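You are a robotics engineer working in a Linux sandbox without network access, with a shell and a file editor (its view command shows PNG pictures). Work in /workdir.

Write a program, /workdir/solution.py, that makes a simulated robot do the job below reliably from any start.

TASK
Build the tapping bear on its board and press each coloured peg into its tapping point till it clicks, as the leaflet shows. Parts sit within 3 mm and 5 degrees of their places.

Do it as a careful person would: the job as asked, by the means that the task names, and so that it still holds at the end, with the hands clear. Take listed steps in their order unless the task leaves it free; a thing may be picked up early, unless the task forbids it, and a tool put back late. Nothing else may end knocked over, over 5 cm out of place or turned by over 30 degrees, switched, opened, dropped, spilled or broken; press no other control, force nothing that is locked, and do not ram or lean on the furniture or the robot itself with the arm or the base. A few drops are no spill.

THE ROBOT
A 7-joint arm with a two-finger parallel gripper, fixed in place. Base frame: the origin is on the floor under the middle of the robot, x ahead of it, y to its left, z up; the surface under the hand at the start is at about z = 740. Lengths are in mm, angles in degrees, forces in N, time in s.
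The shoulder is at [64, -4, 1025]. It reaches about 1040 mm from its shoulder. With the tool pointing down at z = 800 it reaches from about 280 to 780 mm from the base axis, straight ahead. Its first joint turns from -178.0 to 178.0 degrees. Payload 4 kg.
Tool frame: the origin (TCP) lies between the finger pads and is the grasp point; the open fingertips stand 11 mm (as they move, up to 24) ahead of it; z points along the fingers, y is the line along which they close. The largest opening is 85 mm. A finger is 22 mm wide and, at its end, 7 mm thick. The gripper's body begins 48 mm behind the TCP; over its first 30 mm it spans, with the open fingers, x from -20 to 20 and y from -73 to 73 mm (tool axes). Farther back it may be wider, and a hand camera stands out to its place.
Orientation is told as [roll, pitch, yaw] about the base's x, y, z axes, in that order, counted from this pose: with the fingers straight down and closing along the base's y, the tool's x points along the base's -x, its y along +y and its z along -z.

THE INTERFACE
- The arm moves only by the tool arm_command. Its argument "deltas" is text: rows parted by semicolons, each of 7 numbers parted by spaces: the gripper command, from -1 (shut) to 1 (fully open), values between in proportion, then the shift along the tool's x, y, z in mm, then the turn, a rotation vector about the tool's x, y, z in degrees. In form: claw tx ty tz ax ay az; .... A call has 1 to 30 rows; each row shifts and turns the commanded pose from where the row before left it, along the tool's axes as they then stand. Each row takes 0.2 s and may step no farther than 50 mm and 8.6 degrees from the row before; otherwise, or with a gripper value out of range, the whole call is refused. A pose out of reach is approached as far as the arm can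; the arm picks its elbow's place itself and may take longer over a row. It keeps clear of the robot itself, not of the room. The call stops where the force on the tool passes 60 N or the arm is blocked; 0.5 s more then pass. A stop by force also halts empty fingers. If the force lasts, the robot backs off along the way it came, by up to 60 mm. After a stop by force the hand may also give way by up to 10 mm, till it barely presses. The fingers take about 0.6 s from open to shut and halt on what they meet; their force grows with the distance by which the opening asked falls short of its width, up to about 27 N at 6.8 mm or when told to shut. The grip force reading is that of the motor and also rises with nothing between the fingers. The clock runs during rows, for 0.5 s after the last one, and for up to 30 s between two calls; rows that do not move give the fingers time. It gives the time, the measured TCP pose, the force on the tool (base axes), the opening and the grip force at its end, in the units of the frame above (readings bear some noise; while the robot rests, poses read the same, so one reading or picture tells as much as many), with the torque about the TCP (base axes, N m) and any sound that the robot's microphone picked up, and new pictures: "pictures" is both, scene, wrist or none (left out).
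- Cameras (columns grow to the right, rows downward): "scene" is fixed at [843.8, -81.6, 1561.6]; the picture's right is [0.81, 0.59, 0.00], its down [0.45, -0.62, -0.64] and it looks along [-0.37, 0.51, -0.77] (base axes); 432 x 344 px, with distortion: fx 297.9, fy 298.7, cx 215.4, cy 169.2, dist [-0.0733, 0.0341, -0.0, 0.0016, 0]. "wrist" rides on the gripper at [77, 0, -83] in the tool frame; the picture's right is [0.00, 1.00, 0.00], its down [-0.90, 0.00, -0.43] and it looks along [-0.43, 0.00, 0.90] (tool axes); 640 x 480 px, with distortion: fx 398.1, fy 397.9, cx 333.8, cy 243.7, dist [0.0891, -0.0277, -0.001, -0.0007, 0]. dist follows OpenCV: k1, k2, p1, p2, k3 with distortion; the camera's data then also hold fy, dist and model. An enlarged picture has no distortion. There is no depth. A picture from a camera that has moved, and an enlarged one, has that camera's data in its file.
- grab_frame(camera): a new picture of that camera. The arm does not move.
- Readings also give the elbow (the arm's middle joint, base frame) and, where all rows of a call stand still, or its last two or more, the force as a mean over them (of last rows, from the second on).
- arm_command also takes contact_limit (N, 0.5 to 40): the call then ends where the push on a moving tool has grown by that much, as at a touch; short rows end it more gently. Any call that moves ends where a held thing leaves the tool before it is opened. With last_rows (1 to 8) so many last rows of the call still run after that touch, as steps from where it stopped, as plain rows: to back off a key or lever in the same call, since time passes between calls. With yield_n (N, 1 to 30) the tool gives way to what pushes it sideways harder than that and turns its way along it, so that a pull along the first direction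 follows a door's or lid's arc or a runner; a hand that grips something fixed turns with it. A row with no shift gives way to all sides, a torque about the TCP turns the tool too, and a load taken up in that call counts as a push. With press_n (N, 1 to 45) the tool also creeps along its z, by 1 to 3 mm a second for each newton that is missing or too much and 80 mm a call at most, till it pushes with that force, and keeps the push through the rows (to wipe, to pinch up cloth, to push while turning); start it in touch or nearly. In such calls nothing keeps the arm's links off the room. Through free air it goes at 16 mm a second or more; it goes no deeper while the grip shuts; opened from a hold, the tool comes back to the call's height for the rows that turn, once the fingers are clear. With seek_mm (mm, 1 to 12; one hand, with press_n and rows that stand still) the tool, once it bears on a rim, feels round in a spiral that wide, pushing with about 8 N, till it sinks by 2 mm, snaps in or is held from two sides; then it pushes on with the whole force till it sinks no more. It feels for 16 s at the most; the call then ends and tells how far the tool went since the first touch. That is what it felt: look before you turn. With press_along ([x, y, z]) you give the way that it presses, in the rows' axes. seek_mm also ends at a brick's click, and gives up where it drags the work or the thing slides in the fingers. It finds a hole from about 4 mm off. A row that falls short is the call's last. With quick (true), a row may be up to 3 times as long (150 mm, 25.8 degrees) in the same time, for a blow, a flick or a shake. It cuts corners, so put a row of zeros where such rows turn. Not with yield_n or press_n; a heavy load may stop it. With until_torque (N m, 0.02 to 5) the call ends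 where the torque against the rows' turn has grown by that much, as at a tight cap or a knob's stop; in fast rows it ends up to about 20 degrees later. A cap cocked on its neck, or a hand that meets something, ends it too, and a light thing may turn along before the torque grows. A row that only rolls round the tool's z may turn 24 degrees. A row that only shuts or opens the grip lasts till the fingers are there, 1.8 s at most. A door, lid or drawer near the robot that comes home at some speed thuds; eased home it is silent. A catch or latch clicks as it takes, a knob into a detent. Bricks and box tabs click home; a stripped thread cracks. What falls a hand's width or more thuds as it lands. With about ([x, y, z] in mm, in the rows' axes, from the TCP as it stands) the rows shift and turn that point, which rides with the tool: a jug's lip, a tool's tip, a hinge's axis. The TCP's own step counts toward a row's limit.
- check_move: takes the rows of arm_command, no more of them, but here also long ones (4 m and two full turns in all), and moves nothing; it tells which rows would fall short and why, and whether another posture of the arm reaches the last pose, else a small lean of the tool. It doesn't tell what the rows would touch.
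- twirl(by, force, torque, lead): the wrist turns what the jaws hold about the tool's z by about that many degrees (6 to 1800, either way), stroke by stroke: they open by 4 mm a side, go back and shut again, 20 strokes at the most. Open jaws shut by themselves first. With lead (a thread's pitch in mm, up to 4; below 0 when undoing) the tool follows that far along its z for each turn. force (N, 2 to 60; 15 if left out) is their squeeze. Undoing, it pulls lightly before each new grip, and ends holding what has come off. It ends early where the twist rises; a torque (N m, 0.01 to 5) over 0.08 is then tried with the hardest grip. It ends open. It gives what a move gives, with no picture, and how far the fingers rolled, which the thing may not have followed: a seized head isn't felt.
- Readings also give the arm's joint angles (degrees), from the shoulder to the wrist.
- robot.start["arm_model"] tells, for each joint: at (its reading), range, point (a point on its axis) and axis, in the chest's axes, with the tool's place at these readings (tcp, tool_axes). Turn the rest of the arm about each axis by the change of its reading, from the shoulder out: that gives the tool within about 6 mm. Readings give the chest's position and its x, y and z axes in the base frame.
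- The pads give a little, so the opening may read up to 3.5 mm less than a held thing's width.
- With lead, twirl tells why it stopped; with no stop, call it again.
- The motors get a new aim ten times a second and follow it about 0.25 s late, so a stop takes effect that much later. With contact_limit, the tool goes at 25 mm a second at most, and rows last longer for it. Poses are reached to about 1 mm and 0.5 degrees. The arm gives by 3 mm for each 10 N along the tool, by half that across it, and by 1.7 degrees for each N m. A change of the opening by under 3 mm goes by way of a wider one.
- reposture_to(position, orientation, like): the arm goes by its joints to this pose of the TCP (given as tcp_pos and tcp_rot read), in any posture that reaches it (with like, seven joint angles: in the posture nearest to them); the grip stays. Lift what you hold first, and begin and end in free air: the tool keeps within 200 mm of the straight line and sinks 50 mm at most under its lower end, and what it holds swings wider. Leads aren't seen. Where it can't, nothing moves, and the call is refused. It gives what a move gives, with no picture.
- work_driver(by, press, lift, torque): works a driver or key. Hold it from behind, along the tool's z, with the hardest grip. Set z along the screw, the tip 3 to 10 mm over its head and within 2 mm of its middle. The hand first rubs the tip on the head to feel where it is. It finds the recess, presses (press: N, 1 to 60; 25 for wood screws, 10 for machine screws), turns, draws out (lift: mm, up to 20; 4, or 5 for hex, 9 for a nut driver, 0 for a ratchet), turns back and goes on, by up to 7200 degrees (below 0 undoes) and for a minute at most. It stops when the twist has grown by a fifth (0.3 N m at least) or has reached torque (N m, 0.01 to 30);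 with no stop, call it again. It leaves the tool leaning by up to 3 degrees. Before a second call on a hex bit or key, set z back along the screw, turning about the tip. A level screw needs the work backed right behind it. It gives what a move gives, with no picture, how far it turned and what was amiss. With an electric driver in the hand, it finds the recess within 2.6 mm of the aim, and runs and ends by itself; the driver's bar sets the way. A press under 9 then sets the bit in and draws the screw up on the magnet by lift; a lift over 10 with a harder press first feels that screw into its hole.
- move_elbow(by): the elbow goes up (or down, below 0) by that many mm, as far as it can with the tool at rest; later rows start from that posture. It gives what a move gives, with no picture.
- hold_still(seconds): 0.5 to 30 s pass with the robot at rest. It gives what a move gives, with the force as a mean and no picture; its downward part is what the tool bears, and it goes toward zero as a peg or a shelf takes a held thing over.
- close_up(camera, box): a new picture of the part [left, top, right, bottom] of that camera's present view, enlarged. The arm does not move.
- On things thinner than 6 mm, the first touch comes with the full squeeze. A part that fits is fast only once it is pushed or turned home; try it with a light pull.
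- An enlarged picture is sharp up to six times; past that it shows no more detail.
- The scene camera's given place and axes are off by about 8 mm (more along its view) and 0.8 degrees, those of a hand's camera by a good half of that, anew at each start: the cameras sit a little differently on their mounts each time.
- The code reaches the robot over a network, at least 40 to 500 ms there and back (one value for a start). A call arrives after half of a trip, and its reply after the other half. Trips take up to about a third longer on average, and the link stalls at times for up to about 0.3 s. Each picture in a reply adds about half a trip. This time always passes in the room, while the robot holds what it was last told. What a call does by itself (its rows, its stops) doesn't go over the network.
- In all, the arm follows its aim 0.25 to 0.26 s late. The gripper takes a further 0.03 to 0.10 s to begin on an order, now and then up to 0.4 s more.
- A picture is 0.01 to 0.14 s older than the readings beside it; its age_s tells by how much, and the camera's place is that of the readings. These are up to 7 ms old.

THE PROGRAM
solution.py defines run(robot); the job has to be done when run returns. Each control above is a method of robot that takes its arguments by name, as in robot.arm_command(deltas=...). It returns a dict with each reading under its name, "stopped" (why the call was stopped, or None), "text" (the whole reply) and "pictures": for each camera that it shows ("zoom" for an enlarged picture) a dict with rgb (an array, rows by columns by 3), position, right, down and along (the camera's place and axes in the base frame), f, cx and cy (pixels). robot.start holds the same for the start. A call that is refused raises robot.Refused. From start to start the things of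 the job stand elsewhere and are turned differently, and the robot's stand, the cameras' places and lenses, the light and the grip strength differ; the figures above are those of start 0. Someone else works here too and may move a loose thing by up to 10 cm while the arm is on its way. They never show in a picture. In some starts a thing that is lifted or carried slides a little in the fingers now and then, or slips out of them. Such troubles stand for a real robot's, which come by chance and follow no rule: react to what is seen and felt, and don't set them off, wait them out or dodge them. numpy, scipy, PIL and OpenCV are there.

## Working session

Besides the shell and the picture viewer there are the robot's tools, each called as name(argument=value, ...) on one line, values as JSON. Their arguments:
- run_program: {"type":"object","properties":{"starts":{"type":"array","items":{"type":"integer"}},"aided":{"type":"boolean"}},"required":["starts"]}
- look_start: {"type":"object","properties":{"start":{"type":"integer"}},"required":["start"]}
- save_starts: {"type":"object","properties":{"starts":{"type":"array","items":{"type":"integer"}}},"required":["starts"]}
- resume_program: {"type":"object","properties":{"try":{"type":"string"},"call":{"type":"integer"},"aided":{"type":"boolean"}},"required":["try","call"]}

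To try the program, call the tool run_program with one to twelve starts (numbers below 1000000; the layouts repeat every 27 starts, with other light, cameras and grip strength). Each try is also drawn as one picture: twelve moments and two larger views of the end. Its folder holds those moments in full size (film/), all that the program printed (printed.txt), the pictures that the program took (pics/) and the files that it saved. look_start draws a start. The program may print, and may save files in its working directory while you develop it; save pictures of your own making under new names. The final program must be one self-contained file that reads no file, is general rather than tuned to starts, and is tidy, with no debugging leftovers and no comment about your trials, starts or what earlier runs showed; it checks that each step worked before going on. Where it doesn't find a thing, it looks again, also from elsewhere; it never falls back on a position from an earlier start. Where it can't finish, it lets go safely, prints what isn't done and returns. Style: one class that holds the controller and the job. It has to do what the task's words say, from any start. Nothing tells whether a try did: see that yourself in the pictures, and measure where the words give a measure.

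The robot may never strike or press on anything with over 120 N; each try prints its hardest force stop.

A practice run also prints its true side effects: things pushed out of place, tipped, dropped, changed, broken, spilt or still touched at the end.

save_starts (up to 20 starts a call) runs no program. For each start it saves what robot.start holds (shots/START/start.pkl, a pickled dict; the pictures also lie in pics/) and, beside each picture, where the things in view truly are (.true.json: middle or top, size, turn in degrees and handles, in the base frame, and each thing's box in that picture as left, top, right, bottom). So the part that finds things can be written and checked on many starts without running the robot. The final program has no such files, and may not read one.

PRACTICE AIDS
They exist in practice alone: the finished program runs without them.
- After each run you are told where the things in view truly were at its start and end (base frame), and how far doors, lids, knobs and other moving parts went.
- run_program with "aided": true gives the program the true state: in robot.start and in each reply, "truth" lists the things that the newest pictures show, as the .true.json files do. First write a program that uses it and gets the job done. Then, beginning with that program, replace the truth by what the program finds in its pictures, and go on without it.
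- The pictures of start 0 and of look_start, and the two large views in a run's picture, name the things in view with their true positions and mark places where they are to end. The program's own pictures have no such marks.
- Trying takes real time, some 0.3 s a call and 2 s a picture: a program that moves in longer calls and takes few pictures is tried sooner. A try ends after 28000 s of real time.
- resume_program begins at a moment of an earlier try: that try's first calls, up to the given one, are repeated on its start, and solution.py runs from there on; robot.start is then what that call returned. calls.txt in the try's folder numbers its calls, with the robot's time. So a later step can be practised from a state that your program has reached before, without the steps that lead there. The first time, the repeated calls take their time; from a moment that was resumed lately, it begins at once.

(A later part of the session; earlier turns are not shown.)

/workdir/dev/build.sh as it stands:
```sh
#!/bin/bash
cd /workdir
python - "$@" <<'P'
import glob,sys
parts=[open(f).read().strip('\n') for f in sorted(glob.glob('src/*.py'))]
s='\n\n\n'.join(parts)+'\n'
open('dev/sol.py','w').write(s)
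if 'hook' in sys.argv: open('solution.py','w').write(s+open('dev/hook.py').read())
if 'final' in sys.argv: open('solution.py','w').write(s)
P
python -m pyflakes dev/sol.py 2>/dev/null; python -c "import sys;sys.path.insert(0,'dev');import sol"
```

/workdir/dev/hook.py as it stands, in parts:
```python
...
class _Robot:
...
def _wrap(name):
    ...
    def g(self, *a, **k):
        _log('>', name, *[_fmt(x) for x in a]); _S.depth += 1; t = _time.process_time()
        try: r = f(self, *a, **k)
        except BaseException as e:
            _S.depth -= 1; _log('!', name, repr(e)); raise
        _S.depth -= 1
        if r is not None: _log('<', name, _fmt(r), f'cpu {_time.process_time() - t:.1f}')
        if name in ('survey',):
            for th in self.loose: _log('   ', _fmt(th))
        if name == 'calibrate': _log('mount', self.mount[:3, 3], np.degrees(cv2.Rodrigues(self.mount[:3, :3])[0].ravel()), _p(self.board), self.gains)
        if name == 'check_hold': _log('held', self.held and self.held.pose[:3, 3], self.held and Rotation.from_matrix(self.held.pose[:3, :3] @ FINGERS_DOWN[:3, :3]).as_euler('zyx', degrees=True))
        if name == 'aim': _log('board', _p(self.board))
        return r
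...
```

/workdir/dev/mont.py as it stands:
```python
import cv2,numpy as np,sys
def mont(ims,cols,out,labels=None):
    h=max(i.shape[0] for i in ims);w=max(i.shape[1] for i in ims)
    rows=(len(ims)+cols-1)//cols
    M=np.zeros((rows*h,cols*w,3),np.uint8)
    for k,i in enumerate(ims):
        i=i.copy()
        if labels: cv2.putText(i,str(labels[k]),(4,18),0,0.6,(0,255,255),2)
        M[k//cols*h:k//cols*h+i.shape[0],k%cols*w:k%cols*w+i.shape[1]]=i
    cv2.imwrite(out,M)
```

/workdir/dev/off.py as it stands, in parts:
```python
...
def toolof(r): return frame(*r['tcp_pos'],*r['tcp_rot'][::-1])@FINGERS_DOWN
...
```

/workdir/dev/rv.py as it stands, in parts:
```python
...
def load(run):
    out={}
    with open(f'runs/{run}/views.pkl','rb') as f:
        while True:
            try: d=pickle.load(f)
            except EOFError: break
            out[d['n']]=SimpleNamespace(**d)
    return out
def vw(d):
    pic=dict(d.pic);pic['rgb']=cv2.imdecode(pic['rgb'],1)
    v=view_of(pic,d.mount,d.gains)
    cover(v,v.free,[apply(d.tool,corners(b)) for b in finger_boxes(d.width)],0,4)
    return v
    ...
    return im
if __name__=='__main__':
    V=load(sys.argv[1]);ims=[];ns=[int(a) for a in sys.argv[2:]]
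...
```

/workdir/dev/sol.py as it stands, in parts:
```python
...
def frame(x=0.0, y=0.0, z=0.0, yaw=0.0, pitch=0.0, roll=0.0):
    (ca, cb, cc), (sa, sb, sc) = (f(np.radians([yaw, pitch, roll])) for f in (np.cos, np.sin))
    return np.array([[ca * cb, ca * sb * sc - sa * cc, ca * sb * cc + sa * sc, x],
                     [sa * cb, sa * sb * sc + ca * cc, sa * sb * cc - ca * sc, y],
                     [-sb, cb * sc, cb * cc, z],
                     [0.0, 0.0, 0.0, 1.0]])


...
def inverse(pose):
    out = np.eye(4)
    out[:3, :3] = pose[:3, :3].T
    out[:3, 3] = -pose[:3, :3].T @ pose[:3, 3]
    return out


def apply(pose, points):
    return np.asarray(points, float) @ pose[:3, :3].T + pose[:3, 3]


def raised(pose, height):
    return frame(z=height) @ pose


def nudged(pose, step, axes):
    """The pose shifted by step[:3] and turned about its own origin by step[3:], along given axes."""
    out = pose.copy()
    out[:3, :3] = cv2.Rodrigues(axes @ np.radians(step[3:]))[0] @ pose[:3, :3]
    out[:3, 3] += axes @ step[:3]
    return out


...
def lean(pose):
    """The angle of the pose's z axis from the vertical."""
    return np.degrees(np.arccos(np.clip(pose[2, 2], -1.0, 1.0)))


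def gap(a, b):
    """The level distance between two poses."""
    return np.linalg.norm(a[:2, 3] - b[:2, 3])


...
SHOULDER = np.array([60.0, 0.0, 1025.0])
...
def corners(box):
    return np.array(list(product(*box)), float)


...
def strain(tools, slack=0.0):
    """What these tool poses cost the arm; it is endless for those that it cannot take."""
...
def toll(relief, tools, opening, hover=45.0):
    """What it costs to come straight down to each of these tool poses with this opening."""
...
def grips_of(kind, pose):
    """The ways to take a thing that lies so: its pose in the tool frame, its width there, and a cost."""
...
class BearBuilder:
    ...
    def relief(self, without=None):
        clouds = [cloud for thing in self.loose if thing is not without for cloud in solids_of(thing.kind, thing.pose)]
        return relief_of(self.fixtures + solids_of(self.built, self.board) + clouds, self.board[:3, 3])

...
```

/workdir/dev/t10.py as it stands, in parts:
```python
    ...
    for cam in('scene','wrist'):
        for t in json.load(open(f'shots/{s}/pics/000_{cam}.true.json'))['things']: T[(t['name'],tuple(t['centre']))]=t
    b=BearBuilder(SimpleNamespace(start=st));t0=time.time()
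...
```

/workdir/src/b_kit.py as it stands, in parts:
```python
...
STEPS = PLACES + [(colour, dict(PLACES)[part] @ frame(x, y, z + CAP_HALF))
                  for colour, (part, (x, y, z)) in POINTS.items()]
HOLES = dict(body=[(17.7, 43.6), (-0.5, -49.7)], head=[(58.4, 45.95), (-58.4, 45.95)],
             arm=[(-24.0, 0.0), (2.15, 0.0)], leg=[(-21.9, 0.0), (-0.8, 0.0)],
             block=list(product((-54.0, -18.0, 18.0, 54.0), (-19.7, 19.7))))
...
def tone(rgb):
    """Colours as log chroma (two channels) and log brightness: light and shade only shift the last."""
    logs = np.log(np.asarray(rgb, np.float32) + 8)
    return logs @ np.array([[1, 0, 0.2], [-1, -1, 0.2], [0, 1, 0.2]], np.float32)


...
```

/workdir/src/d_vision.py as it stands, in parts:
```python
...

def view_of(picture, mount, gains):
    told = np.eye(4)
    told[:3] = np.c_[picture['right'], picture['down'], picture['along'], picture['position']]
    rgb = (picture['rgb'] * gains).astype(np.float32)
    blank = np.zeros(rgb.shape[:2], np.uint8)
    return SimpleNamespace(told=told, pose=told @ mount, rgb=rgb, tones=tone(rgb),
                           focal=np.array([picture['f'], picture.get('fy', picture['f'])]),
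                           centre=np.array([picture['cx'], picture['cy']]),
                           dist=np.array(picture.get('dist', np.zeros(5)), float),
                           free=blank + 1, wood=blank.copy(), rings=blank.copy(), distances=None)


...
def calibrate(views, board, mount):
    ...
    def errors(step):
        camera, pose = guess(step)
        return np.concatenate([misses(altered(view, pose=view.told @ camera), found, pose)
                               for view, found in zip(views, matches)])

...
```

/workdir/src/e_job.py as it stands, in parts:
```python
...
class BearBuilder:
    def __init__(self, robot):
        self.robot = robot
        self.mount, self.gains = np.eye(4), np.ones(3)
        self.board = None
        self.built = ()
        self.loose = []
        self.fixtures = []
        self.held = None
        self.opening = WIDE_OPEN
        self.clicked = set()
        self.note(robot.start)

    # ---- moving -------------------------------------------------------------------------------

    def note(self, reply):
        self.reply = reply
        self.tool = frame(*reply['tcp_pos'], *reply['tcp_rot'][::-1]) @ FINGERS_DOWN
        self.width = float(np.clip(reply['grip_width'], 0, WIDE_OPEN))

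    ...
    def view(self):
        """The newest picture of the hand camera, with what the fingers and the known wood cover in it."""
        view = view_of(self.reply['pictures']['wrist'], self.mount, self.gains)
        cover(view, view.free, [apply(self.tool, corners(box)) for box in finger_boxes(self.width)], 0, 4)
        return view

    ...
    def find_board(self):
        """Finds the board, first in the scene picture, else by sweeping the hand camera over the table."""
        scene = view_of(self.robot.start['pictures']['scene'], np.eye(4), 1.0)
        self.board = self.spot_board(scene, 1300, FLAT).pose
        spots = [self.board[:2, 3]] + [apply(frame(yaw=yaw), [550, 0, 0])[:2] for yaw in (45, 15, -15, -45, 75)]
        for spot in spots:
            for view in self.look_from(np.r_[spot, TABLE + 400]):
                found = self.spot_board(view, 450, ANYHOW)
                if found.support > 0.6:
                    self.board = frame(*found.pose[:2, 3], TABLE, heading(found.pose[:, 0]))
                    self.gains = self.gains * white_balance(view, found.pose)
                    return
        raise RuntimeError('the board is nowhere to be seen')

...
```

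```bash
cd /workdir && cat > dev/t13.py <<'P'
from rv import *
from scipy.optimize import least_squares
V=load('010_start3')
N=np.eye(4);N[:3]=np.c_[[0,1,0],[-0.9032,0,-0.4292],[-0.4292,0,0.9032],[77,0,-83]]
D=[(d.tool,vw(d).told) for d in V.values()]
C=frame(450,450,900)
def res(x):
    W=C@nudged(np.eye(4),x[:6],np.eye(3))@inverse(C);M=N@nudged(np.eye(4),x[6:],np.eye(3));o=[]
    for t,c in D:
        e=inverse(W@t@M)@c;o.append(np.r_[e[:3,3],3*np.degrees(cv2.Rodrigues(e[:3,:3])[0].ravel())])
    return np.array(o)
r=least_squares(lambda x:res(x).ravel(),np.zeros(12));print(r.x);print(res(np.zeros(12)).std(0),res(r.x).std(0),np.abs(res(r.x)).max(0))
P
python dev/t13.py
```

```text
[ 0.98  0.12  0.27 -0.01  0.03 -0.01 -0.07  0.14 -0.15 -0.06 -0.05  0.02]
[0.42 0.57 0.21 0.15 0.13 0.08] [0.14 0.15 0.15 0.12 0.12 0.07] [0.39 0.47 0.39 0.3  0.35 0.18]
```

```bash
cd /workdir && python - <<'P'
import re
s=open('src/d_vision.py').read()
s=s.replace('''def view_of(picture, mount, gains):
    told = np.eye(4)
    told[:3] = np.c_[picture['right'], picture['down'], picture['along'], picture['position']]
    rgb = (picture['rgb'] * gains).astype(np.float32)
    blank = np.zeros(rgb.shape[:2], np.uint8)
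    return SimpleNamespace(told=told, pose=told @ mount, rgb=rgb, tones=tone(rgb),''','''def told_pose(picture):
    axes = Rotation.from_matrix(np.c_[picture['right'], picture['down'], picture['along']])
    return frame(*picture['position'], *axes.as_euler('ZYX', degrees=True))


def view_of(picture, carrier, mount, gains):
    rgb = (picture['rgb'] * gains).astype(np.float32)
    blank = np.zeros(rgb.shape[:2], np.uint8)
    return SimpleNamespace(carrier=carrier, pose=carrier @ mount, rgb=rgb, tones=tone(rgb),''')
s=s.replace('pose=view.told @ camera','pose=view.carrier @ camera')
open('src/d_vision.py','w').write(s)
s=open('src/e_job.py').read()
s=s.replace('''        self.mount, self.gains = np.eye(4), np.ones(3)
''','''        self.gains = np.ones(3)
''')
s=s.replace('''        self.note(robot.start)
''','''        self.note(robot.start)
        self.mount = inverse(self.tool) @ told_pose(robot.start['pictures']['wrist'])
''')
s=s.replace("view_of(self.reply['pictures']['wrist'], self.mount, self.gains)","view_of(self.reply['pictures']['wrist'], self.tool, self.mount, self.gains)")
s=s.replace("""        scene = view_of(self.robot.start['pictures']['scene'], np.eye(4), 1.0)
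""","""        picture = self.robot.start['pictures']['scene']
        scene = view_of(picture, told_pose(picture), np.eye(4), 1.0)
""")
open('src/e_job.py','w').write(s)
s=open('dev/rv.py').read()
s=s.replace("view_of(pic,d.mount,d.gains)","view_of(pic,d.tool,d.mount,d.gains)")
open('dev/rv.py','w').write(s)
s=open('dev/hook.py').read()
s=s.replace("np.degrees(cv2.Rodrigues(self.mount[:3, :3])[0].ravel()), ","")
open('dev/hook.py','w').write(s)
P
dev/build.sh hook; python - <<'P'
import pickle,sys
sys.path.insert(0,'/workdir/dev')
from off import *
for s in range(0,30,3):
    st=pickle.load(open(f'/workdir/shots/{s}/start.pkl','rb'));p=st['pictures']['wrist']
    m=inverse(toolof(st))@told_pose(p);print(s,m[:3,3],m[:3,2],p['f'],p['cx'],p['rgb'].shape)
P
```

```text
0 [ 77.1  -1.  -83.6] [-0.43 -0.    0.9 ] 398.1 333.8 (480, 640, 3)
3 [ 76.    0.1 -83.3] [-0.43  0.    0.9 ] 398.1 333.8 (480, 640, 3)
6 [ 75.6   0.  -83.6] [-0.43  0.    0.9 ] 398.1 333.8 (480, 640, 3)
9 [ 77.6  -0.6 -83.3] [-0.43 -0.    0.9 ] 398.1 333.8 (480, 640, 3)
12 [ 77.2   1.1 -83.3] [-0.43  0.    0.9 ] 398.1 333.8 (480, 640, 3)
15 [ 77.3  -0.6 -83.1] [-0.43  0.    0.9 ] 398.1 333.8 (480, 640, 3)
18 [ 77.    0.7 -83.4] [-0.43  0.    0.9 ] 398.1 333.8 (480, 640, 3)
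21 [ 77.4   0.7 -83.6] [-0.43  0.    0.9 ] 398.1 333.8 (480, 640, 3)
24 [ 77.4  -0.5 -83.4] [-0.43  0.    0.9 ] 398.1 333.8 (480, 640, 3)
27 [ 76.    0.3 -83.5] [-0.43  0.    0.9 ] 398.1 333.8 (480, 640, 3)
```

run_program(starts=[3])

```text
start 3: the program ran to its end; ended at 616 s after 273 calls; force stops 0; side effects: none; picture: runs/011_start3/film.png
truly, at the start (base frame, mm): bear board middle [452.0, 458.0, 754.0], turned -41.0 degrees; bear body middle [679.0, 346.0, 754.0], turned -141.0 degrees; bear head middle [341.0, 708.0, 754.0], turned -46.0 degrees; bear arm middle [608.0, 236.0, 748.0], turned -74.0 degrees; bear arm middle [283.0, 585.0, 748.0], turned 96.0 degrees; bear leg middle [213.0, 508.0, 748.0], turned -124.0 degrees; bear leg middle [120.0, 571.0, 748.0], turned 86.0 degrees; red peg middle [412.0, 218.0, 755.0], turned 164.0 degrees; orange peg middle [497.0, 109.0, 755.0], turned 99.0 degrees; yellow peg middle [582.0, 37.0, 755.0], turned -97.0 degrees; green peg middle [757.0, 181.0, 755.0], turned 126.0 degrees; blue peg middle [650.0, 136.0, 755.0], turned 146.0 degrees; purple peg middle [570.0, 329.0, 755.0], turned -146.0 degrees; pink peg middle [621.0, 49.0, 755.0], turned 119.0 degrees; white peg middle [536.0, 77.0, 755.0], turned 130.0 degrees
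truly, at the end (base frame, mm): bear board middle [452.0, 458.0, 754.0], turned -41.0 degrees; bear body middle [415.0, 415.0, 768.0], turned -41.0 degrees; bear head middle [502.0, 514.0, 768.0], turned -41.0 degrees; bear arm middle [502.0, 375.0, 762.0], turned -66.0 degrees; bear arm middle [363.0, 496.0, 762.0], turned 164.0 degrees; bear leg middle [436.0, 319.0, 762.0], turned -76.0 degrees; bear leg middle [316.0, 424.0, 762.0], turned 173.0 degrees; red peg middle [529.0, 546.0, 775.0], turned 93.0 degrees; orange peg middle [524.0, 514.0, 775.0], turned 74.0 degrees; yellow peg middle [541.0, 477.0, 775.0], turned -123.0 degrees; green peg middle [456.0, 526.0, 775.0], turned -139.0 degrees; blue peg middle [484.0, 493.0, 787.0], turned -179.0 degrees; purple peg middle [464.0, 471.0, 775.0], turned -125.0 degrees; pink peg middle [429.0, 462.0, 775.0], turned 167.0 degrees; white peg middle [450.0, 392.0, 775.0], turned 89.0 degrees; peg block middle [534.0, 173.0, 748.0], turned -45.0 degrees
it slipped out of the fingers
the arm has moved
the arm is not where it was
```

```bash
cd /workdir && grep -n "insert_peg" runs/011_start3/log.txt | head -3; awk '/> insert_peg/{c++} c>=1&&c<=1' runs/011_start3/log.txt | cut -c1-330 | head -40; grep -n -i "click\|sound\|heard" runs/011_start3/log.txt | cut -c1-60,130-400; grep -n -B22 "slipped" runs/011_start3/log.txt | cut -c1-230 | head -40
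```

```text
362:  > insert_peg 6 [530.4 546.3 778.7 yaw -71.4 lean 0.0]
416:  > insert_peg 7 [522.7 513.2 778.7 yaw -26.5 lean 0.0]
470:  > insert_peg 8 [540.0 476.3 778.7 yaw -26.1 lean 0.0]
  > insert_peg 6 [530.4 546.3 778.7 yaw -71.4 lean 0.0]
    > aim 6 [530.4 546.3 778.7 yaw -71.4 lean 0.0] 25
      # 137 arm 22  t=362.6 [527.6, 544.0, 822.5] [0.5, 9.2, -131.5] F [0.4, 0.0, 0.3] w 14.8 q [48, 62, -6, 47, 7, 63, -4] 
      > check_hold view137
      < check_hold {kind=red pose=[529.5 545.9 801.2 yaw -71.1 lean 0.3] share=0.36 support=1.00} cpu 0.0
      held [-0.75 -0.01 21.46] [-60.4  -9.    0.3]
    < aim [528.4 545.7 778.7 yaw -71.4 lean 0.0] cpu 0.1
    board [450.6 457.4 738.7 yaw -41.5 lean 0.0]
    > lower [526.6 543.8 813.1 yaw 48.2 lean 171.0] 4.00
      # 138 arm 3 {'contact_limit': 4.0} t=364.0 [526.8, 544.4, 813.3] [0.3, 8.7, -132.1] F [-0.8, 0.3, 0.3] w 14.8 q [48, 63, -6, 46, 6, 63, -4] 
    < lower 0.00 cpu 0.0
    > lower [526.6 543.8 798.1 yaw 48.2 lean 171.0] 5.00
      # 139 arm 5 {'contact_limit': 5.0} t=365.5 [526.6, 543.3, 805.1] [0.3, 9.2, -131.8] F [1.1, -0.5, -1.4] w 14.8 q [47, 62, -6, 48, 7, 60, -4] ["stopped in row 5: the force on the tool changed by as much as was asked; the commanded pose now lies on the row's line, as far along as the tool got"]
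    < lower 7.05 cpu 0.0
    > lower [526.6 543.3 801.1 yaw 48.2 lean 170.8] 8.00
      # 140 arm 2 {'contact_limit': 8.0} t=366.5 [526.6, 543.4, 805.1] [0.3, 9.2, -131.8] F [-0.6, -1.6, 2.0] w 14.8 q [47, 62, -6, 48, 7, 60, -4] 
    < lower 0.00 cpu 0.0
    > lower [526.6 543.4 801.1 yaw 48.2 lean 170.8] 8.00
      # 141 arm 2 {'contact_limit': 8.0} t=367.6 [526.9, 544.0, 804.5] [0.2, 9.4, -131.8] F [-2.7, -2.8, 7.6] w 14.8 q [47, 63, -6, 48, 7, 60, -4] 
    < lower 0.00 cpu 0.0
    > lower [526.9 544.0 800.5 yaw 48.2 lean 170.6] 8.00
      # 142 arm 2 {'contact_limit': 8.0} t=368.7 [527.2, 544.1, 800.4] [0.2, 9.4, -131.7] F [-1.4, -1.7, 8.2] w 14.8 q [47, 63, -6, 48, 7, 60, -4] ['heard: snap']
    < lower 0.00 cpu 0.0
    > lower [527.2 544.1 796.4 yaw 48.3 lean 170.6] 8.00
      # 143 arm 2 {'contact_limit': 8.0} t=369.7 [527.2, 544.2, 800.3] [0.2, 9.6, -131.7] F [-1.9, -3.7, 10.4] w 14.8 q [47, 63, -6, 49, 7, 59, -4] 
    < lower 0.00 cpu 0.0
    > lower [527.2 544.2 806.3 yaw 48.3 lean 170.4] 40
      # 144 arm 3 {'contact_limit': 40} t=370.9 [527.3, 544.4, 800.4] [0.3, 9.5, -131.8] F [-0.4, -1.2, 4.2] w 14.8 q [47, 63, -6, 48, 7, 60, -4] 
    < lower 0.00 cpu 0.0
    > release
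      # 145 arm 2  t=372.6 [527.3, 544.3, 800.4] [0.3, 9.5, -131.8] F [0.2, 0.4, 0.1] w 22.2 q [47, 63, -6, 48, 7, 60, -4] 
      # 146 arm 6  t=374.4 [526.9, 543.2, 826.4] [0.3, 9.5, -131.8] F [-0.4, 0.6, 0.1] w 22.2 q [47, 61, -6, 48, 7, 62, -4] 
< do_step True cpu 2.8
> do_step 7
  > inspect orange [522.7 513.2 778.7 yaw -41.5 lean 0.0]
    # 147 arm 2  t=375.8 [526.8, 543.2, 826.1] [0.3, 9.5, -131.8] F [-0.7, -0.4, 0.0] w 84.8 q [47, 61, -6, 48, 7, 62, -4] 
    # 148 arm 14  t=379.5 [398.1, 118.2, 860.4] [-0.1, 5.0, -161.0] F [0.8, 0.3, 0.6] w 84.8 q [18, 20, -2, 123, 1, 32, -1] 
    # 149 arm 5  t=381.3 [463.1, 65.7, 860.3] [-0.1, 5.0, -170.3] F [-0.9, -0.1, 0.7] w 84.8 q [10, 25, 1, 114, -1, 36, 2] 
  < inspect {kind=orange pose=[497.2 108.8 760.0 yaw 0.0 lean 0.0] share=1.00 support=0.95 score=0.88 merit=0.87} cpu 1.5
  > plan {kind=orange pose=[497.2 108.8 760.0 yaw 0.0 lean 0.0] share=1.00 support=0.95 score=0.88 merit=0.87} 7
383:      # 142 arm 2 {'contact_limit': 8.0} t=368.7 [527.2,3, -6, 48, 7, 60, -4] ['heard: snap']
437:      # 160 arm 2 {'contact_limit': 8.0} t=404.1 [522.7,59, -5, 57, 5, 56, -1] ['heard: snap']
491:      # 178 arm 2 {'contact_limit': 8.0} t=438.0 [539.2,3, 14, 47, -11, 69, -66] ['heard: snap']
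545:      # 196 arm 2 {'contact_limit': 8.0} t=472.2 [456.5,, -24, 60, 15, 58, 51] ['heard: snap']
599:      # 214 arm 2 {'contact_limit': 8.0} t=504.8 [465.5, 60, -4, 54, 4, 71, -2] ['heard: snap']
653:      # 232 arm 2 {'contact_limit': 8.0} t=540.1 [483.3,57, -6, 58, 5, 62, -3] ['heard: snap']
704:      # 249 arm 2 {'contact_limit': 8.0} t=573.1 [428.8,0, -7, 76, 7, 51, -8] ['heard: snap']
758:      # 267 arm 2 {'contact_limit': 8.0} t=605.4 [450.3,8, 9, 80, -14, 55, -60] ['heard: snap']
119-    > release
120-      # 45 arm 2  t=135.7 [485.8, 490.3, 800.8] [2.0, 19.5, -53.1] F [-0.2, -0.1, -0.1] w 50.5 q [29, 60, -25, 63, 3, 56, 84] 
121-      # 46 arm 6  t=137.6 [486.2, 490.0, 830.2] [2.0, 19.5, -53.1] F [0.3, -0.2, 0.4] w 50.5 q [29, 58, -25, 61, 2, 59, 83] 
122-< do_step True cpu 1.3
123-> do_step 2
124-  > inspect arm [501.3 373.8 752.7 yaw -66.1 lean 0.0]
125-    # 47 arm 2  t=138.8 [486.2, 490.0, 830.1] [2.0, 19.5, -53.1] F [-0.5, 0.6, -0.2] w 85.3 q [29, 58, -25, 61, 2, 59, 83] 
126-    # 48 arm 17  t=143.1 [534.3, 246.3, 896.9] [0.0, 20.0, -152.6] F [-0.7, 0.7, -0.1] w 85.3 q [34, 28, 9, 105, -9, 28, 8] 
127-    # 49 arm 5  t=144.9 [599.8, 191.6, 895.1] [0.1, 19.8, -160.5] F [-0.3, -0.8, 0.3] w 85.3 q [26, 32, 10, 97, -11, 32, 9] 
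128-  < inspect {kind=arm pose=[607.6 236.1 740.0 yaw -73.9 lean 0.0] share=1.00 support=0.96 merit=0.96} cpu 0.7
129-  > plan {kind=arm pose=[607.6 236.1 740.0 yaw -73.9 lean 0.0] share=1.00 support=0.96 merit=0.96} 2
130-  < plan ({kind=arm pose=[0.0 0.0 26.4 yaw 180.0 lean 180.0] width=36.00 cost=0.00}, array(1, 4, 4), True) cpu 0.2
131-  > pick {kind=arm pose=[607.6 236.1 740.0 yaw -73.9 lean 0.0] share=1.00 support=0.96 merit=0.96} {kind=arm pose=[0.0 0.0 26.4 yaw 180.0 lean 180.0] width=36.00 cost=0.00}
132-    # 50 arm 15  t=149.2 [607.6, 236.4, 810.9] [0.0, 0.3, -73.9] F [-0.2, 0.3, -0.5] w 45.2 q [18, 52, -11, 70, 10, 59, 76] 
133-    > lower [607.4 235.9 774.4 yaw 105.9 lean 180.0] 4.00
134-      # 51 arm 9 {'contact_limit': 4.0} t=151.7 [608.3, 235.6, 774.8] [0.1, -0.2, -73.9] F [-0.8, 0.8, -0.2] w 45.2 q [18, 55, -10, 71, 11, 54, 76] 
135-    < lower 0.00 cpu 0.0
136-    > lower [607.4 235.9 766.4 yaw 105.9 lean 180.0] 4.00
137-      # 52 arm 3 {'contact_limit': 4.0} t=152.9 [606.7, 235.0, 766.1] [0.1, -0.2, -74.4] F [0.1, 0.3, 0.0] w 45.2 q [18, 56, -10, 72, 11, 53, 75] 
138-    < lower 0.00 cpu 0.0
139-    # 53 arm 2  t=154.7 [606.8, 235.1, 766.3] [0.1, -0.2, -74.4] F [0.4, 0.2, -0.3] w 36.2 q [18, 56, -10, 72, 11, 53, 75] 
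140-    # 54 arm 5  t=156.3 [606.8, 235.4, 791.4] [0.2, -0.2, -74.4] F [0.9, 0.5, 0.9] w 0.0 q [18, 54, -11, 71, 11, 56, 75] 
141:  ! pick RuntimeError('it slipped out of the fingers')
```

View /workdir/runs/011_start3/film.png

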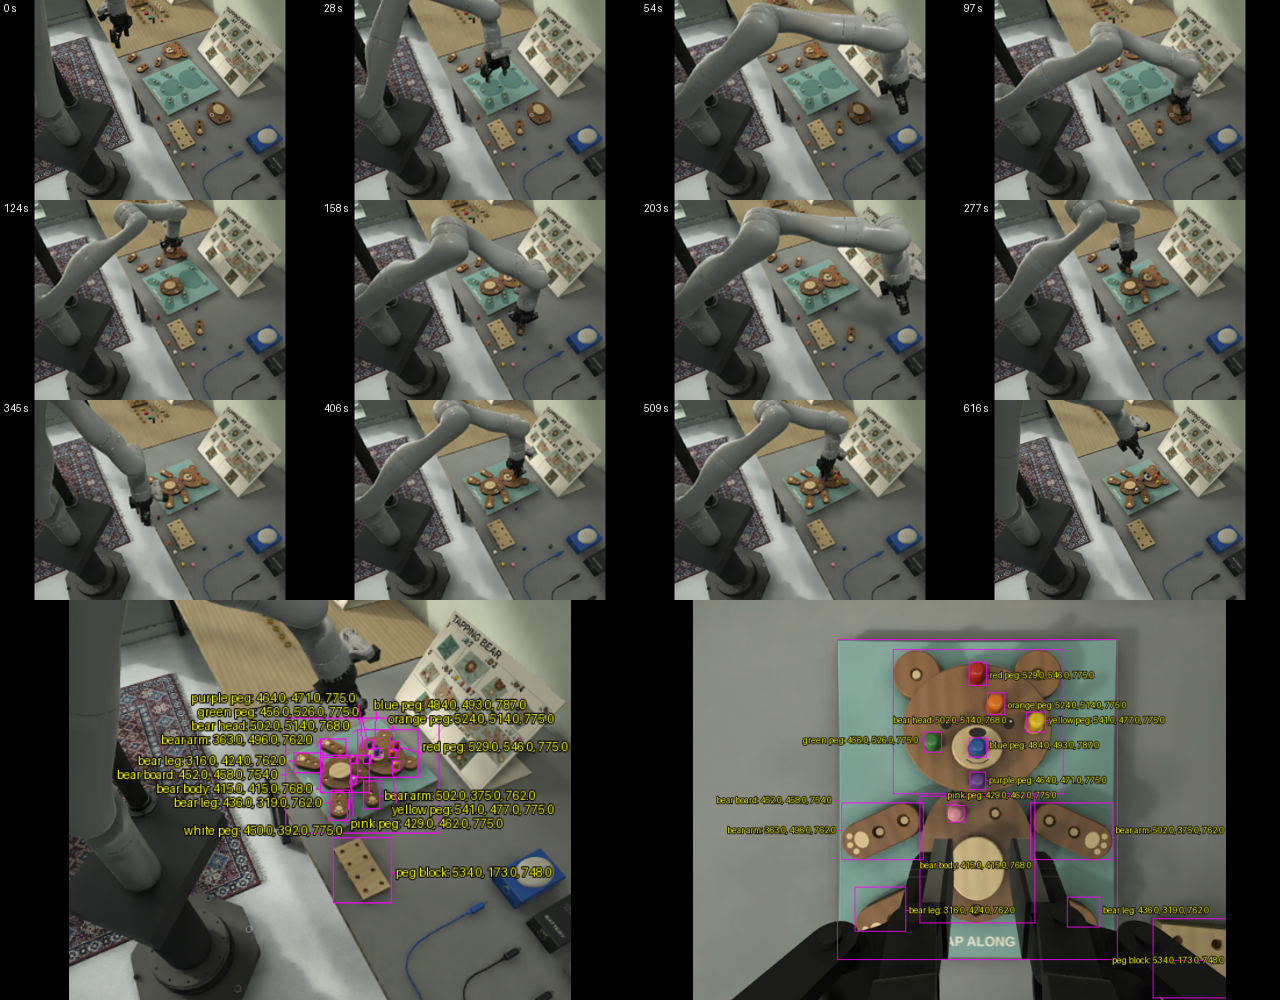

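```bash
cd /workdir && python - <<'P'
import re
L=open('runs/011_start3/log.txt').read().split('\n');on=False
for l in L:
    if re.search('> (insert_peg|mount_part)',l): on=True;print();print(l.strip()[:60])
    if '< do_step' in l: on=False
    if on:
        m=re.search(r"# (\d+) .* t=\S+ \[(\S+), (\S+), (\S+)\] \[.*\] F \[(\S+), (\S+), (\S+)\] w (\S+)",l)
        if m: print(f" {m[4]}/{m[7]}"+('S' if 'stopped' in l else '')+('*' if 'heard' in l else ''),end='')
        if 'held' in l: print(l.strip(),end=' ')
        if '< aim' in l: print(l.strip()[5:30],end=' ')
P
echo; head -c 900 runs/011_start3/calls.txt; grep -n "^14[0-6]" runs/011_start3/calls.txt | cut -c1-250; sed -n 141,160p runs/011_start3/log.txt | cut -c1-170
```

```text
> mount_part 0 [414.4 415.2 752.7 yaw -41.2 lean 0.0]
 819.8/-1.4held [-4.42  7.07 38.11] [-0.55 -8.19 -0.79]  [414.9 414.9 752.7 yaw -  809.2/-1.8 792.5/1.4S 792.5/0.1 823.2/0.2
> mount_part 1 [501.4 514.1 752.7 yaw -41.2 lean 0.0]
 824.4/-0.2held [-5.53 24.51 44.54] [-12.57 -19.72   1.57]  [500.9 513.7 752.7 yaw -  814.4/-1.7 800.7/-0.2S 800.8/-0.1 830.2/0.4
> mount_part 2 [501.3 373.8 752.7 yaw -66.1 lean 0.0]
 810.2/-0.5held [-1.24  0.06 28.14] [-0.18 -1.14 -0.32]  [501.1 374.5 752.7 yaw -  797.8/-0.1 781.4/5.1 781.3/0.4 808.7/-0.3
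> mount_part 3 [361.6 496.1 752.7 yaw 163.8 lean 0.0]
 809.0/0.2held [-0.53  0.01 26.98] [-179.72    0.96   -0.13]  [362.7 496.1 752.7 yaw 1  797.1/0.2 780.2/3.3 780.2/-0.3 807.7/-1.3
> mount_part 4 [436.2 318.1 752.7 yaw -75.7 lean 0.0]
 809.5/0.4held [17.68  0.01 25.39] [-0.4  -0.11 -0.64]  [436.3 318.6 752.7 yaw -  796.7/-0.9 779.3/0.0S 779.3/0.2 808.8/-0.9
> mount_part 5 [315.2 422.9 752.7 yaw 173.9 lean 0.0]
 809.4/-1.2held [-16.51   0.1   25.8 ] [-179.78    1.41   -0.4 ]  [316.2 423.9 752.7 yaw 1  795.0/-0.2 778.9/-0.3S 778.9/-0.8 808.2/-0.5
> insert_peg 6 [530.4 546.3 778.7 yaw -71.4 lean 0.0]
 822.5/0.3held [-0.75 -0.01 21.46] [-60.4  -9.    0.3]  [528.4 545.7 778.7 yaw -  813.3/0.3 805.1/-1.4S 805.1/2.0 804.5/7.6 800.4/8.2* 800.3/10.4 800.4/4.2 800.4/0.1 826.4/0.1
> insert_peg 7 [522.7 513.2 778.7 yaw -26.5 lean 0.0]
 827.4/-0.1held [-2.44 -0.02 22.61] [-104.8    -8.62   -0.1 ]  [523.0 513.7 778.7 yaw -  815.6/0.1 806.5/-1.5S 806.5/2.8 805.9/7.6 802.0/8.5* 801.9/11.8 801.9/6.6 802.1/-0.1 827.9/-0.9
> insert_peg 8 [540.0 476.3 778.7 yaw -26.1 lean 0.0]
 823.5/-0.3held [-0.28 -0.05 20.8 ] [-179.9    -2.09   -0.1 ]  [539.5 476.5 778.7 yaw -  811.7/-0.4 804.6/-1.3S 804.5/3.4 804.1/8.4 800.4/9.5* 800.1/14.1 800.1/6.6 800.2/1.2 826.0/-0.4
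> insert_peg 9 [454.6 526.6 778.7 yaw 93.8 lean 0.0]
 825.4/-0.7held [-1.09  0.06 22.61] [-165.     -9.12   -0.  ]  [455.8 526.1 778.7 yaw 9  814.3/-0.8 805.9/-1.2S 805.8/3.3 803.5/5.5 801.9/8.2* 801.7/13.0 801.7/4.1 801.8/0.2 826.6/1.3
> insert_peg 10 [463.2 470.6 778.7 yaw 18.9 lean 0.0]
 825.8/-0.3held [ 0.82 -0.15 22.27] [-149.6     5.38   -0.  ]  [463.3 470.8 778.7 yaw 1  812.7/0.1 806.4/0.3S 806.1/4.1 805.2/7.7 802.0/6.6* 801.8/13.8 801.8/5.8 801.9/1.0 827.7/-0.3
> insert_peg 11 [482.8 493.1 790.7 yaw 33.8 lean 0.0]
 836.7/-0.1held [ 0.36 -0.01 21.48] [-165.11   -2.54   -0.3 ]  [482.9 492.7 790.7 yaw 3  825.4/-0.1 817.9/-1.6S 817.8/3.7 817.1/8.2 812.8/8.1* 812.8/12.4 812.8/4.8 812.9/-1.1 839.3/0.2
> insert_peg 12 [428.7 461.4 778.7 yaw 48.8 lean 0.0]
 824.8/0.2held [-0.63  0.1  21.64] [-180.     -2.41    0.1 ]  [428.5 461.2 778.7 yaw 4  813.6/1.8 806.5/-1.3S 805.1/4.1 802.4/5.8* 801.3/10.6 800.9/15.6 800.8/5.3 800.9/0.1 826.5/-0.1
> insert_peg 13 [450.7 391.0 778.7 yaw -41.2 lean 0.0]
 824.4/0.0held [ 1.33  0.08 22.78] [-164.79    5.04    0.2 ]  [449.6 391.2 778.7 yaw -  816.4/-0.1 805.9/-0.4S 805.5/4.0 802.7/6.1* 801.4/10.8 801.0/16.8 801.1/6.7 801.1/0.2 827.2/0.1
1 1.0 s arm_command
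2 7.1 s reposture_to
3 11.0 s arm_command
4 13.5 s arm_command
5 17.5 s arm_command
6 21.1 s arm_command
7 22.8 s arm_command
8 24.6 s arm_command
9 28.2 s arm_command
10 29.7 s arm_command
11 32.9 s arm_command
12 35.1 s arm_command
13 37.3 s arm_command
14 39.5 s arm_command
15 41.7 s arm_command
16 44.2 s arm_command
17 46.4 s arm_command
18 48.6 s arm_command
19 51.4 s arm_command
20 54.2 s arm_command
21 85.3 s arm_command
22 87.4 s arm_command
23 89.2 s arm_command
24 91.8 s arm_command
25 94.3 s arm_command
26 95.6 s arm_command
27 97.3 s arm_command
28 98.9 s arm_command
29 103.2 s arm_command
30 104.7 s arm_command
31 106.7 s arm_command
32 107.9 s arm_command
33 109.7 s arm_command
34 111.0 s arm_command
35 114.7 s arm_command
36 116.5 s arm_command
37 120.0 s arm_command
38 122.7 s arm_command
39 123.9 s arm_command
40 125.6 s arm_command
41 127.3 s arm_com140:140 366.5 s arm_command
141:141 367.6 s arm_command
142:142 368.7 s arm_command
143:143 369.7 s arm_command
144:144 370.9 s arm_command
145:145 372.6 s arm_command
146:146 374.4 s arm_command
  ! pick RuntimeError('it slipped out of the fingers')
  # 55 arm 2  t=157.7 [606.8, 235.4, 791.3] [0.1, -0.2, -74.4] F [0.0, 0.1, 0.5] w 9.9 q [18, 54, -11, 71, 11, 56, 75] 
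  # 56 arm 2  t=158.8 [607.5, 235.2, 840.4] [0.2, -0.2, -74.4] F [-0.1, -0.8, -0.1] w 9.9 q [18, 50, -11, 69, 10, 62, 76] 
  > inspect arm [501.3 373.8 752.7 yaw -66.1 lean 0.0]
    # 57 arm 2  t=160.4 [607.7, 235.3, 840.3] [0.2, -0.2, -74.4] F [0.0, 0.6, -0.4] w 85.1 q [18, 50, -11, 69, 10, 62, 76] 
    # 58 arm 15  t=164.1 [598.2, 191.5, 897.5] [-0.1, 20.0, -160.5] F [-0.4, -0.5, 0.2] w 85.1 q [26, 32, 10, 97, -11, 32, 9] 
    # 59 arm 5  t=165.9 [534.0, 245.8, 895.5] [-0.2, 19.9, -152.6] F [0.3, 0.7, 0.4] w 85.1 q [33, 28, 8, 105, -9, 28, 8] 
  < inspect {kind=arm pose=[613.6 235.0 740.0 yaw -84.0 lean 0.0] share=1.00 support=0.97 merit=0.97} cpu 0.6
  > plan {kind=arm pose=[613.6 235.0 740.0 yaw -84.0 lean 0.0] share=1.00 support=0.97 merit=0.97} 2
  < plan ({kind=arm pose=[0.0 0.0 26.4 yaw 180.0 lean 180.0] width=36.00 cost=0.00}, array(1, 4, 4), True) cpu 0.2
  > pick {kind=arm pose=[613.6 235.0 740.0 yaw -84.0 lean 0.0] share=1.00 support=0.97 merit=0.97} {kind=arm pose=[0.0 0.0 26.4 yaw 180.0 lean 180.0] width=36.00 cost=0.0
    # 60 arm 13  t=169.8 [613.7, 234.5, 810.8] [0.1, 0.1, -83.9] F [0.5, 0.1, 0.2] w 45.4 q [19, 53, -9, 69, 8, 59, 68] 
  ! pick RuntimeError('the arm has moved')
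  # 61 arm 2  t=171.1 [613.6, 234.6, 810.9] [0.1, 0.1, -83.9] F [-0.1, 1.1, -0.3] w 55.1 q [19, 52, -9, 69, 8, 59, 68] 
  # 62 arm 2  t=172.2 [613.9, 234.6, 859.2] [0.1, 0.1, -83.9] F [1.2, 0.6, -0.9] w 55.1 q [18, 49, -9, 66, 8, 65, 68] 
  > inspect arm [501.3 373.8 752.7 yaw -66.1 lean 0.0]
    # 63 arm 2  t=173.4 [614.2, 234.8, 859.5] [0.1, 0.1, -83.9] F [0.2, -0.4, -0.9] w 85.2 q [18, 49, -9, 66, 8, 65, 68] 
    # 64 arm 14  t=176.9 [605.7, 191.0, 897.1] [0.3, 20.1, -160.7] F [0.0, -0.6, 0.1] w 85.2 q [25, 32, 9, 96, -9, 32, 7] 
    # 65 arm 5  t=178.7 [539.9, 244.3, 896.6] [-0.1, 20.2, -153.0] F [-0.5, -0.3, 0.5] w 85.2 q [31, 28, 6, 104, -7, 28, 7] 
  ! inspect LookupError('the arm is not where it was')
```

```bash
cd /workdir && grep -n "kind=arm" runs/011_start3/log.txt | sed -n 11,16p | cut -c1-130; cat > dev/t14.py <<'P'
from off import *
import json
def setup_truth(s):
    st=pickle.load(open(f'shots/{s}/start.pkl','rb'))
    T={}
    for cam in('scene','wrist'):
        for t in json.load(open(f'shots/{s}/pics/000_{cam}.true.json'))['things']: T[(t['name'],tuple(t['centre']))]=t
    b=BearBuilder(SimpleNamespace(start=st))
    for t in T.values():
        k=t['name'].split()[-1];P=frame(*t['centre'][:2],740,t['yaw'])
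        if k=='board': b.board=P
        elif k=='peg':
            b.loose.append(SimpleNamespace(kind=t['name'].split()[0],merit=1,pose=P@(frame(z=20) if t['tilt']<45 else frame(z=7.4,pitch=90) if t['tilt']<135 else frame(z=10,roll=180))))
        elif k in HOLES: b.loose.append(SimpleNamespace(kind=k,pose=P,merit=1))
    b.fixtures=[apply(b.board@frame(0,215),corners(((-225,225),(0.42*(h-15)-8,205),(h,)))) for h in range(15,271,15)]
    return b
if __name__=='__main__':
  for s,k in ((5,'pink'),(8,'yellow'),(9,'green'),(12,'head'),(14,'yellow')):
    b=setup_truth(s);th=[t for t in b.loose if t.kind==k][0];i=[q[0] for q in STEPS].index(k)
    print(s,k,th.pose[:3,3],'r',round(gap(th.pose,frame(*SHOULDER))),'board',apply(inverse(b.board),th.pose[:3,3]),'lean',lean(th.pose),[(t.kind,round(gap(t.pose,th.pose))) for t in b.loose if t is not th and gap(t.pose,th.pose)<(130 if k=='head' else 70)])
    G=grips_of(k,th.pose);rel=b.relief(th)
    T=np.array([th.pose@inverse(g.pose) for g in G]);print('  strain ok',np.isfinite(strain(T)).sum(),'hover ok',np.isfinite(strain(raised(T,45))).sum(),'toll ok',sum(np.isfinite(toll(rel,t[None],g.width+9))[0] for t,g in zip(T,G)),len(G))
P
python dev/t14.py
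```

```text
173:      {kind=arm pose=[665.6 216.6 740.0 yaw -84.5 lean 0.0] share=1.00 support=0.99 merit=0.99}
176:      {kind=arm pose=[282.8 585.7 740.0 yaw 96.2 lean 0.0] share=1.00 support=0.97 merit=0.97}
190:  < inspect {kind=arm pose=[665.4 216.3 740.0 yaw -84.5 lean 0.0] share=1.00 support=0.97 merit=0.97} cpu 0.6
191:  > plan {kind=arm pose=[665.4 216.3 740.0 yaw -84.5 lean 0.0] share=1.00 support=0.97 merit=0.97} 2
192:  < plan ({kind=arm pose=[0.0 0.0 26.4 yaw 180.0 lean 180.0] width=36.00 cost=0.00}, array(1, 4, 4), True) cpu 0.2
193:  > pick {kind=arm pose=[665.4 216.3 740.0 yaw -84.5 lean 0.0] share=1.00 support=0.97 merit=0.97} {kind=arm pose=[0.0 0.0 26.
5 pink [804. 330. 760.] r 814 board [224.86 231.93  20.  ] lean 0.0 []
  strain ok 46 hover ok 47 toll ok 0 408
8 yellow [749. 498. 760.] r 850 board [217.79 261.63  20.  ] lean 0.0 []
  strain ok 30 hover ok 27 toll ok 0 408
9 green [807. 505. 760.] r 902 board [203.65 257.39  20.  ] lean 0.0 []
  strain ok 8 hover ok 8 toll ok 0 408
12 head [373. 746. 740.] r 809 board [-258.55  214.21    0.  ] lean 0.0 []
  strain ok 32 hover ok 34 toll ok 0 264
14 yellow [589.  20. 750.] r 529 board [ 322.79 -218.01   10.  ] lean 180.0 [('red', 65)]
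  strain ok 57 hover ok 58 toll ok 49 120
```

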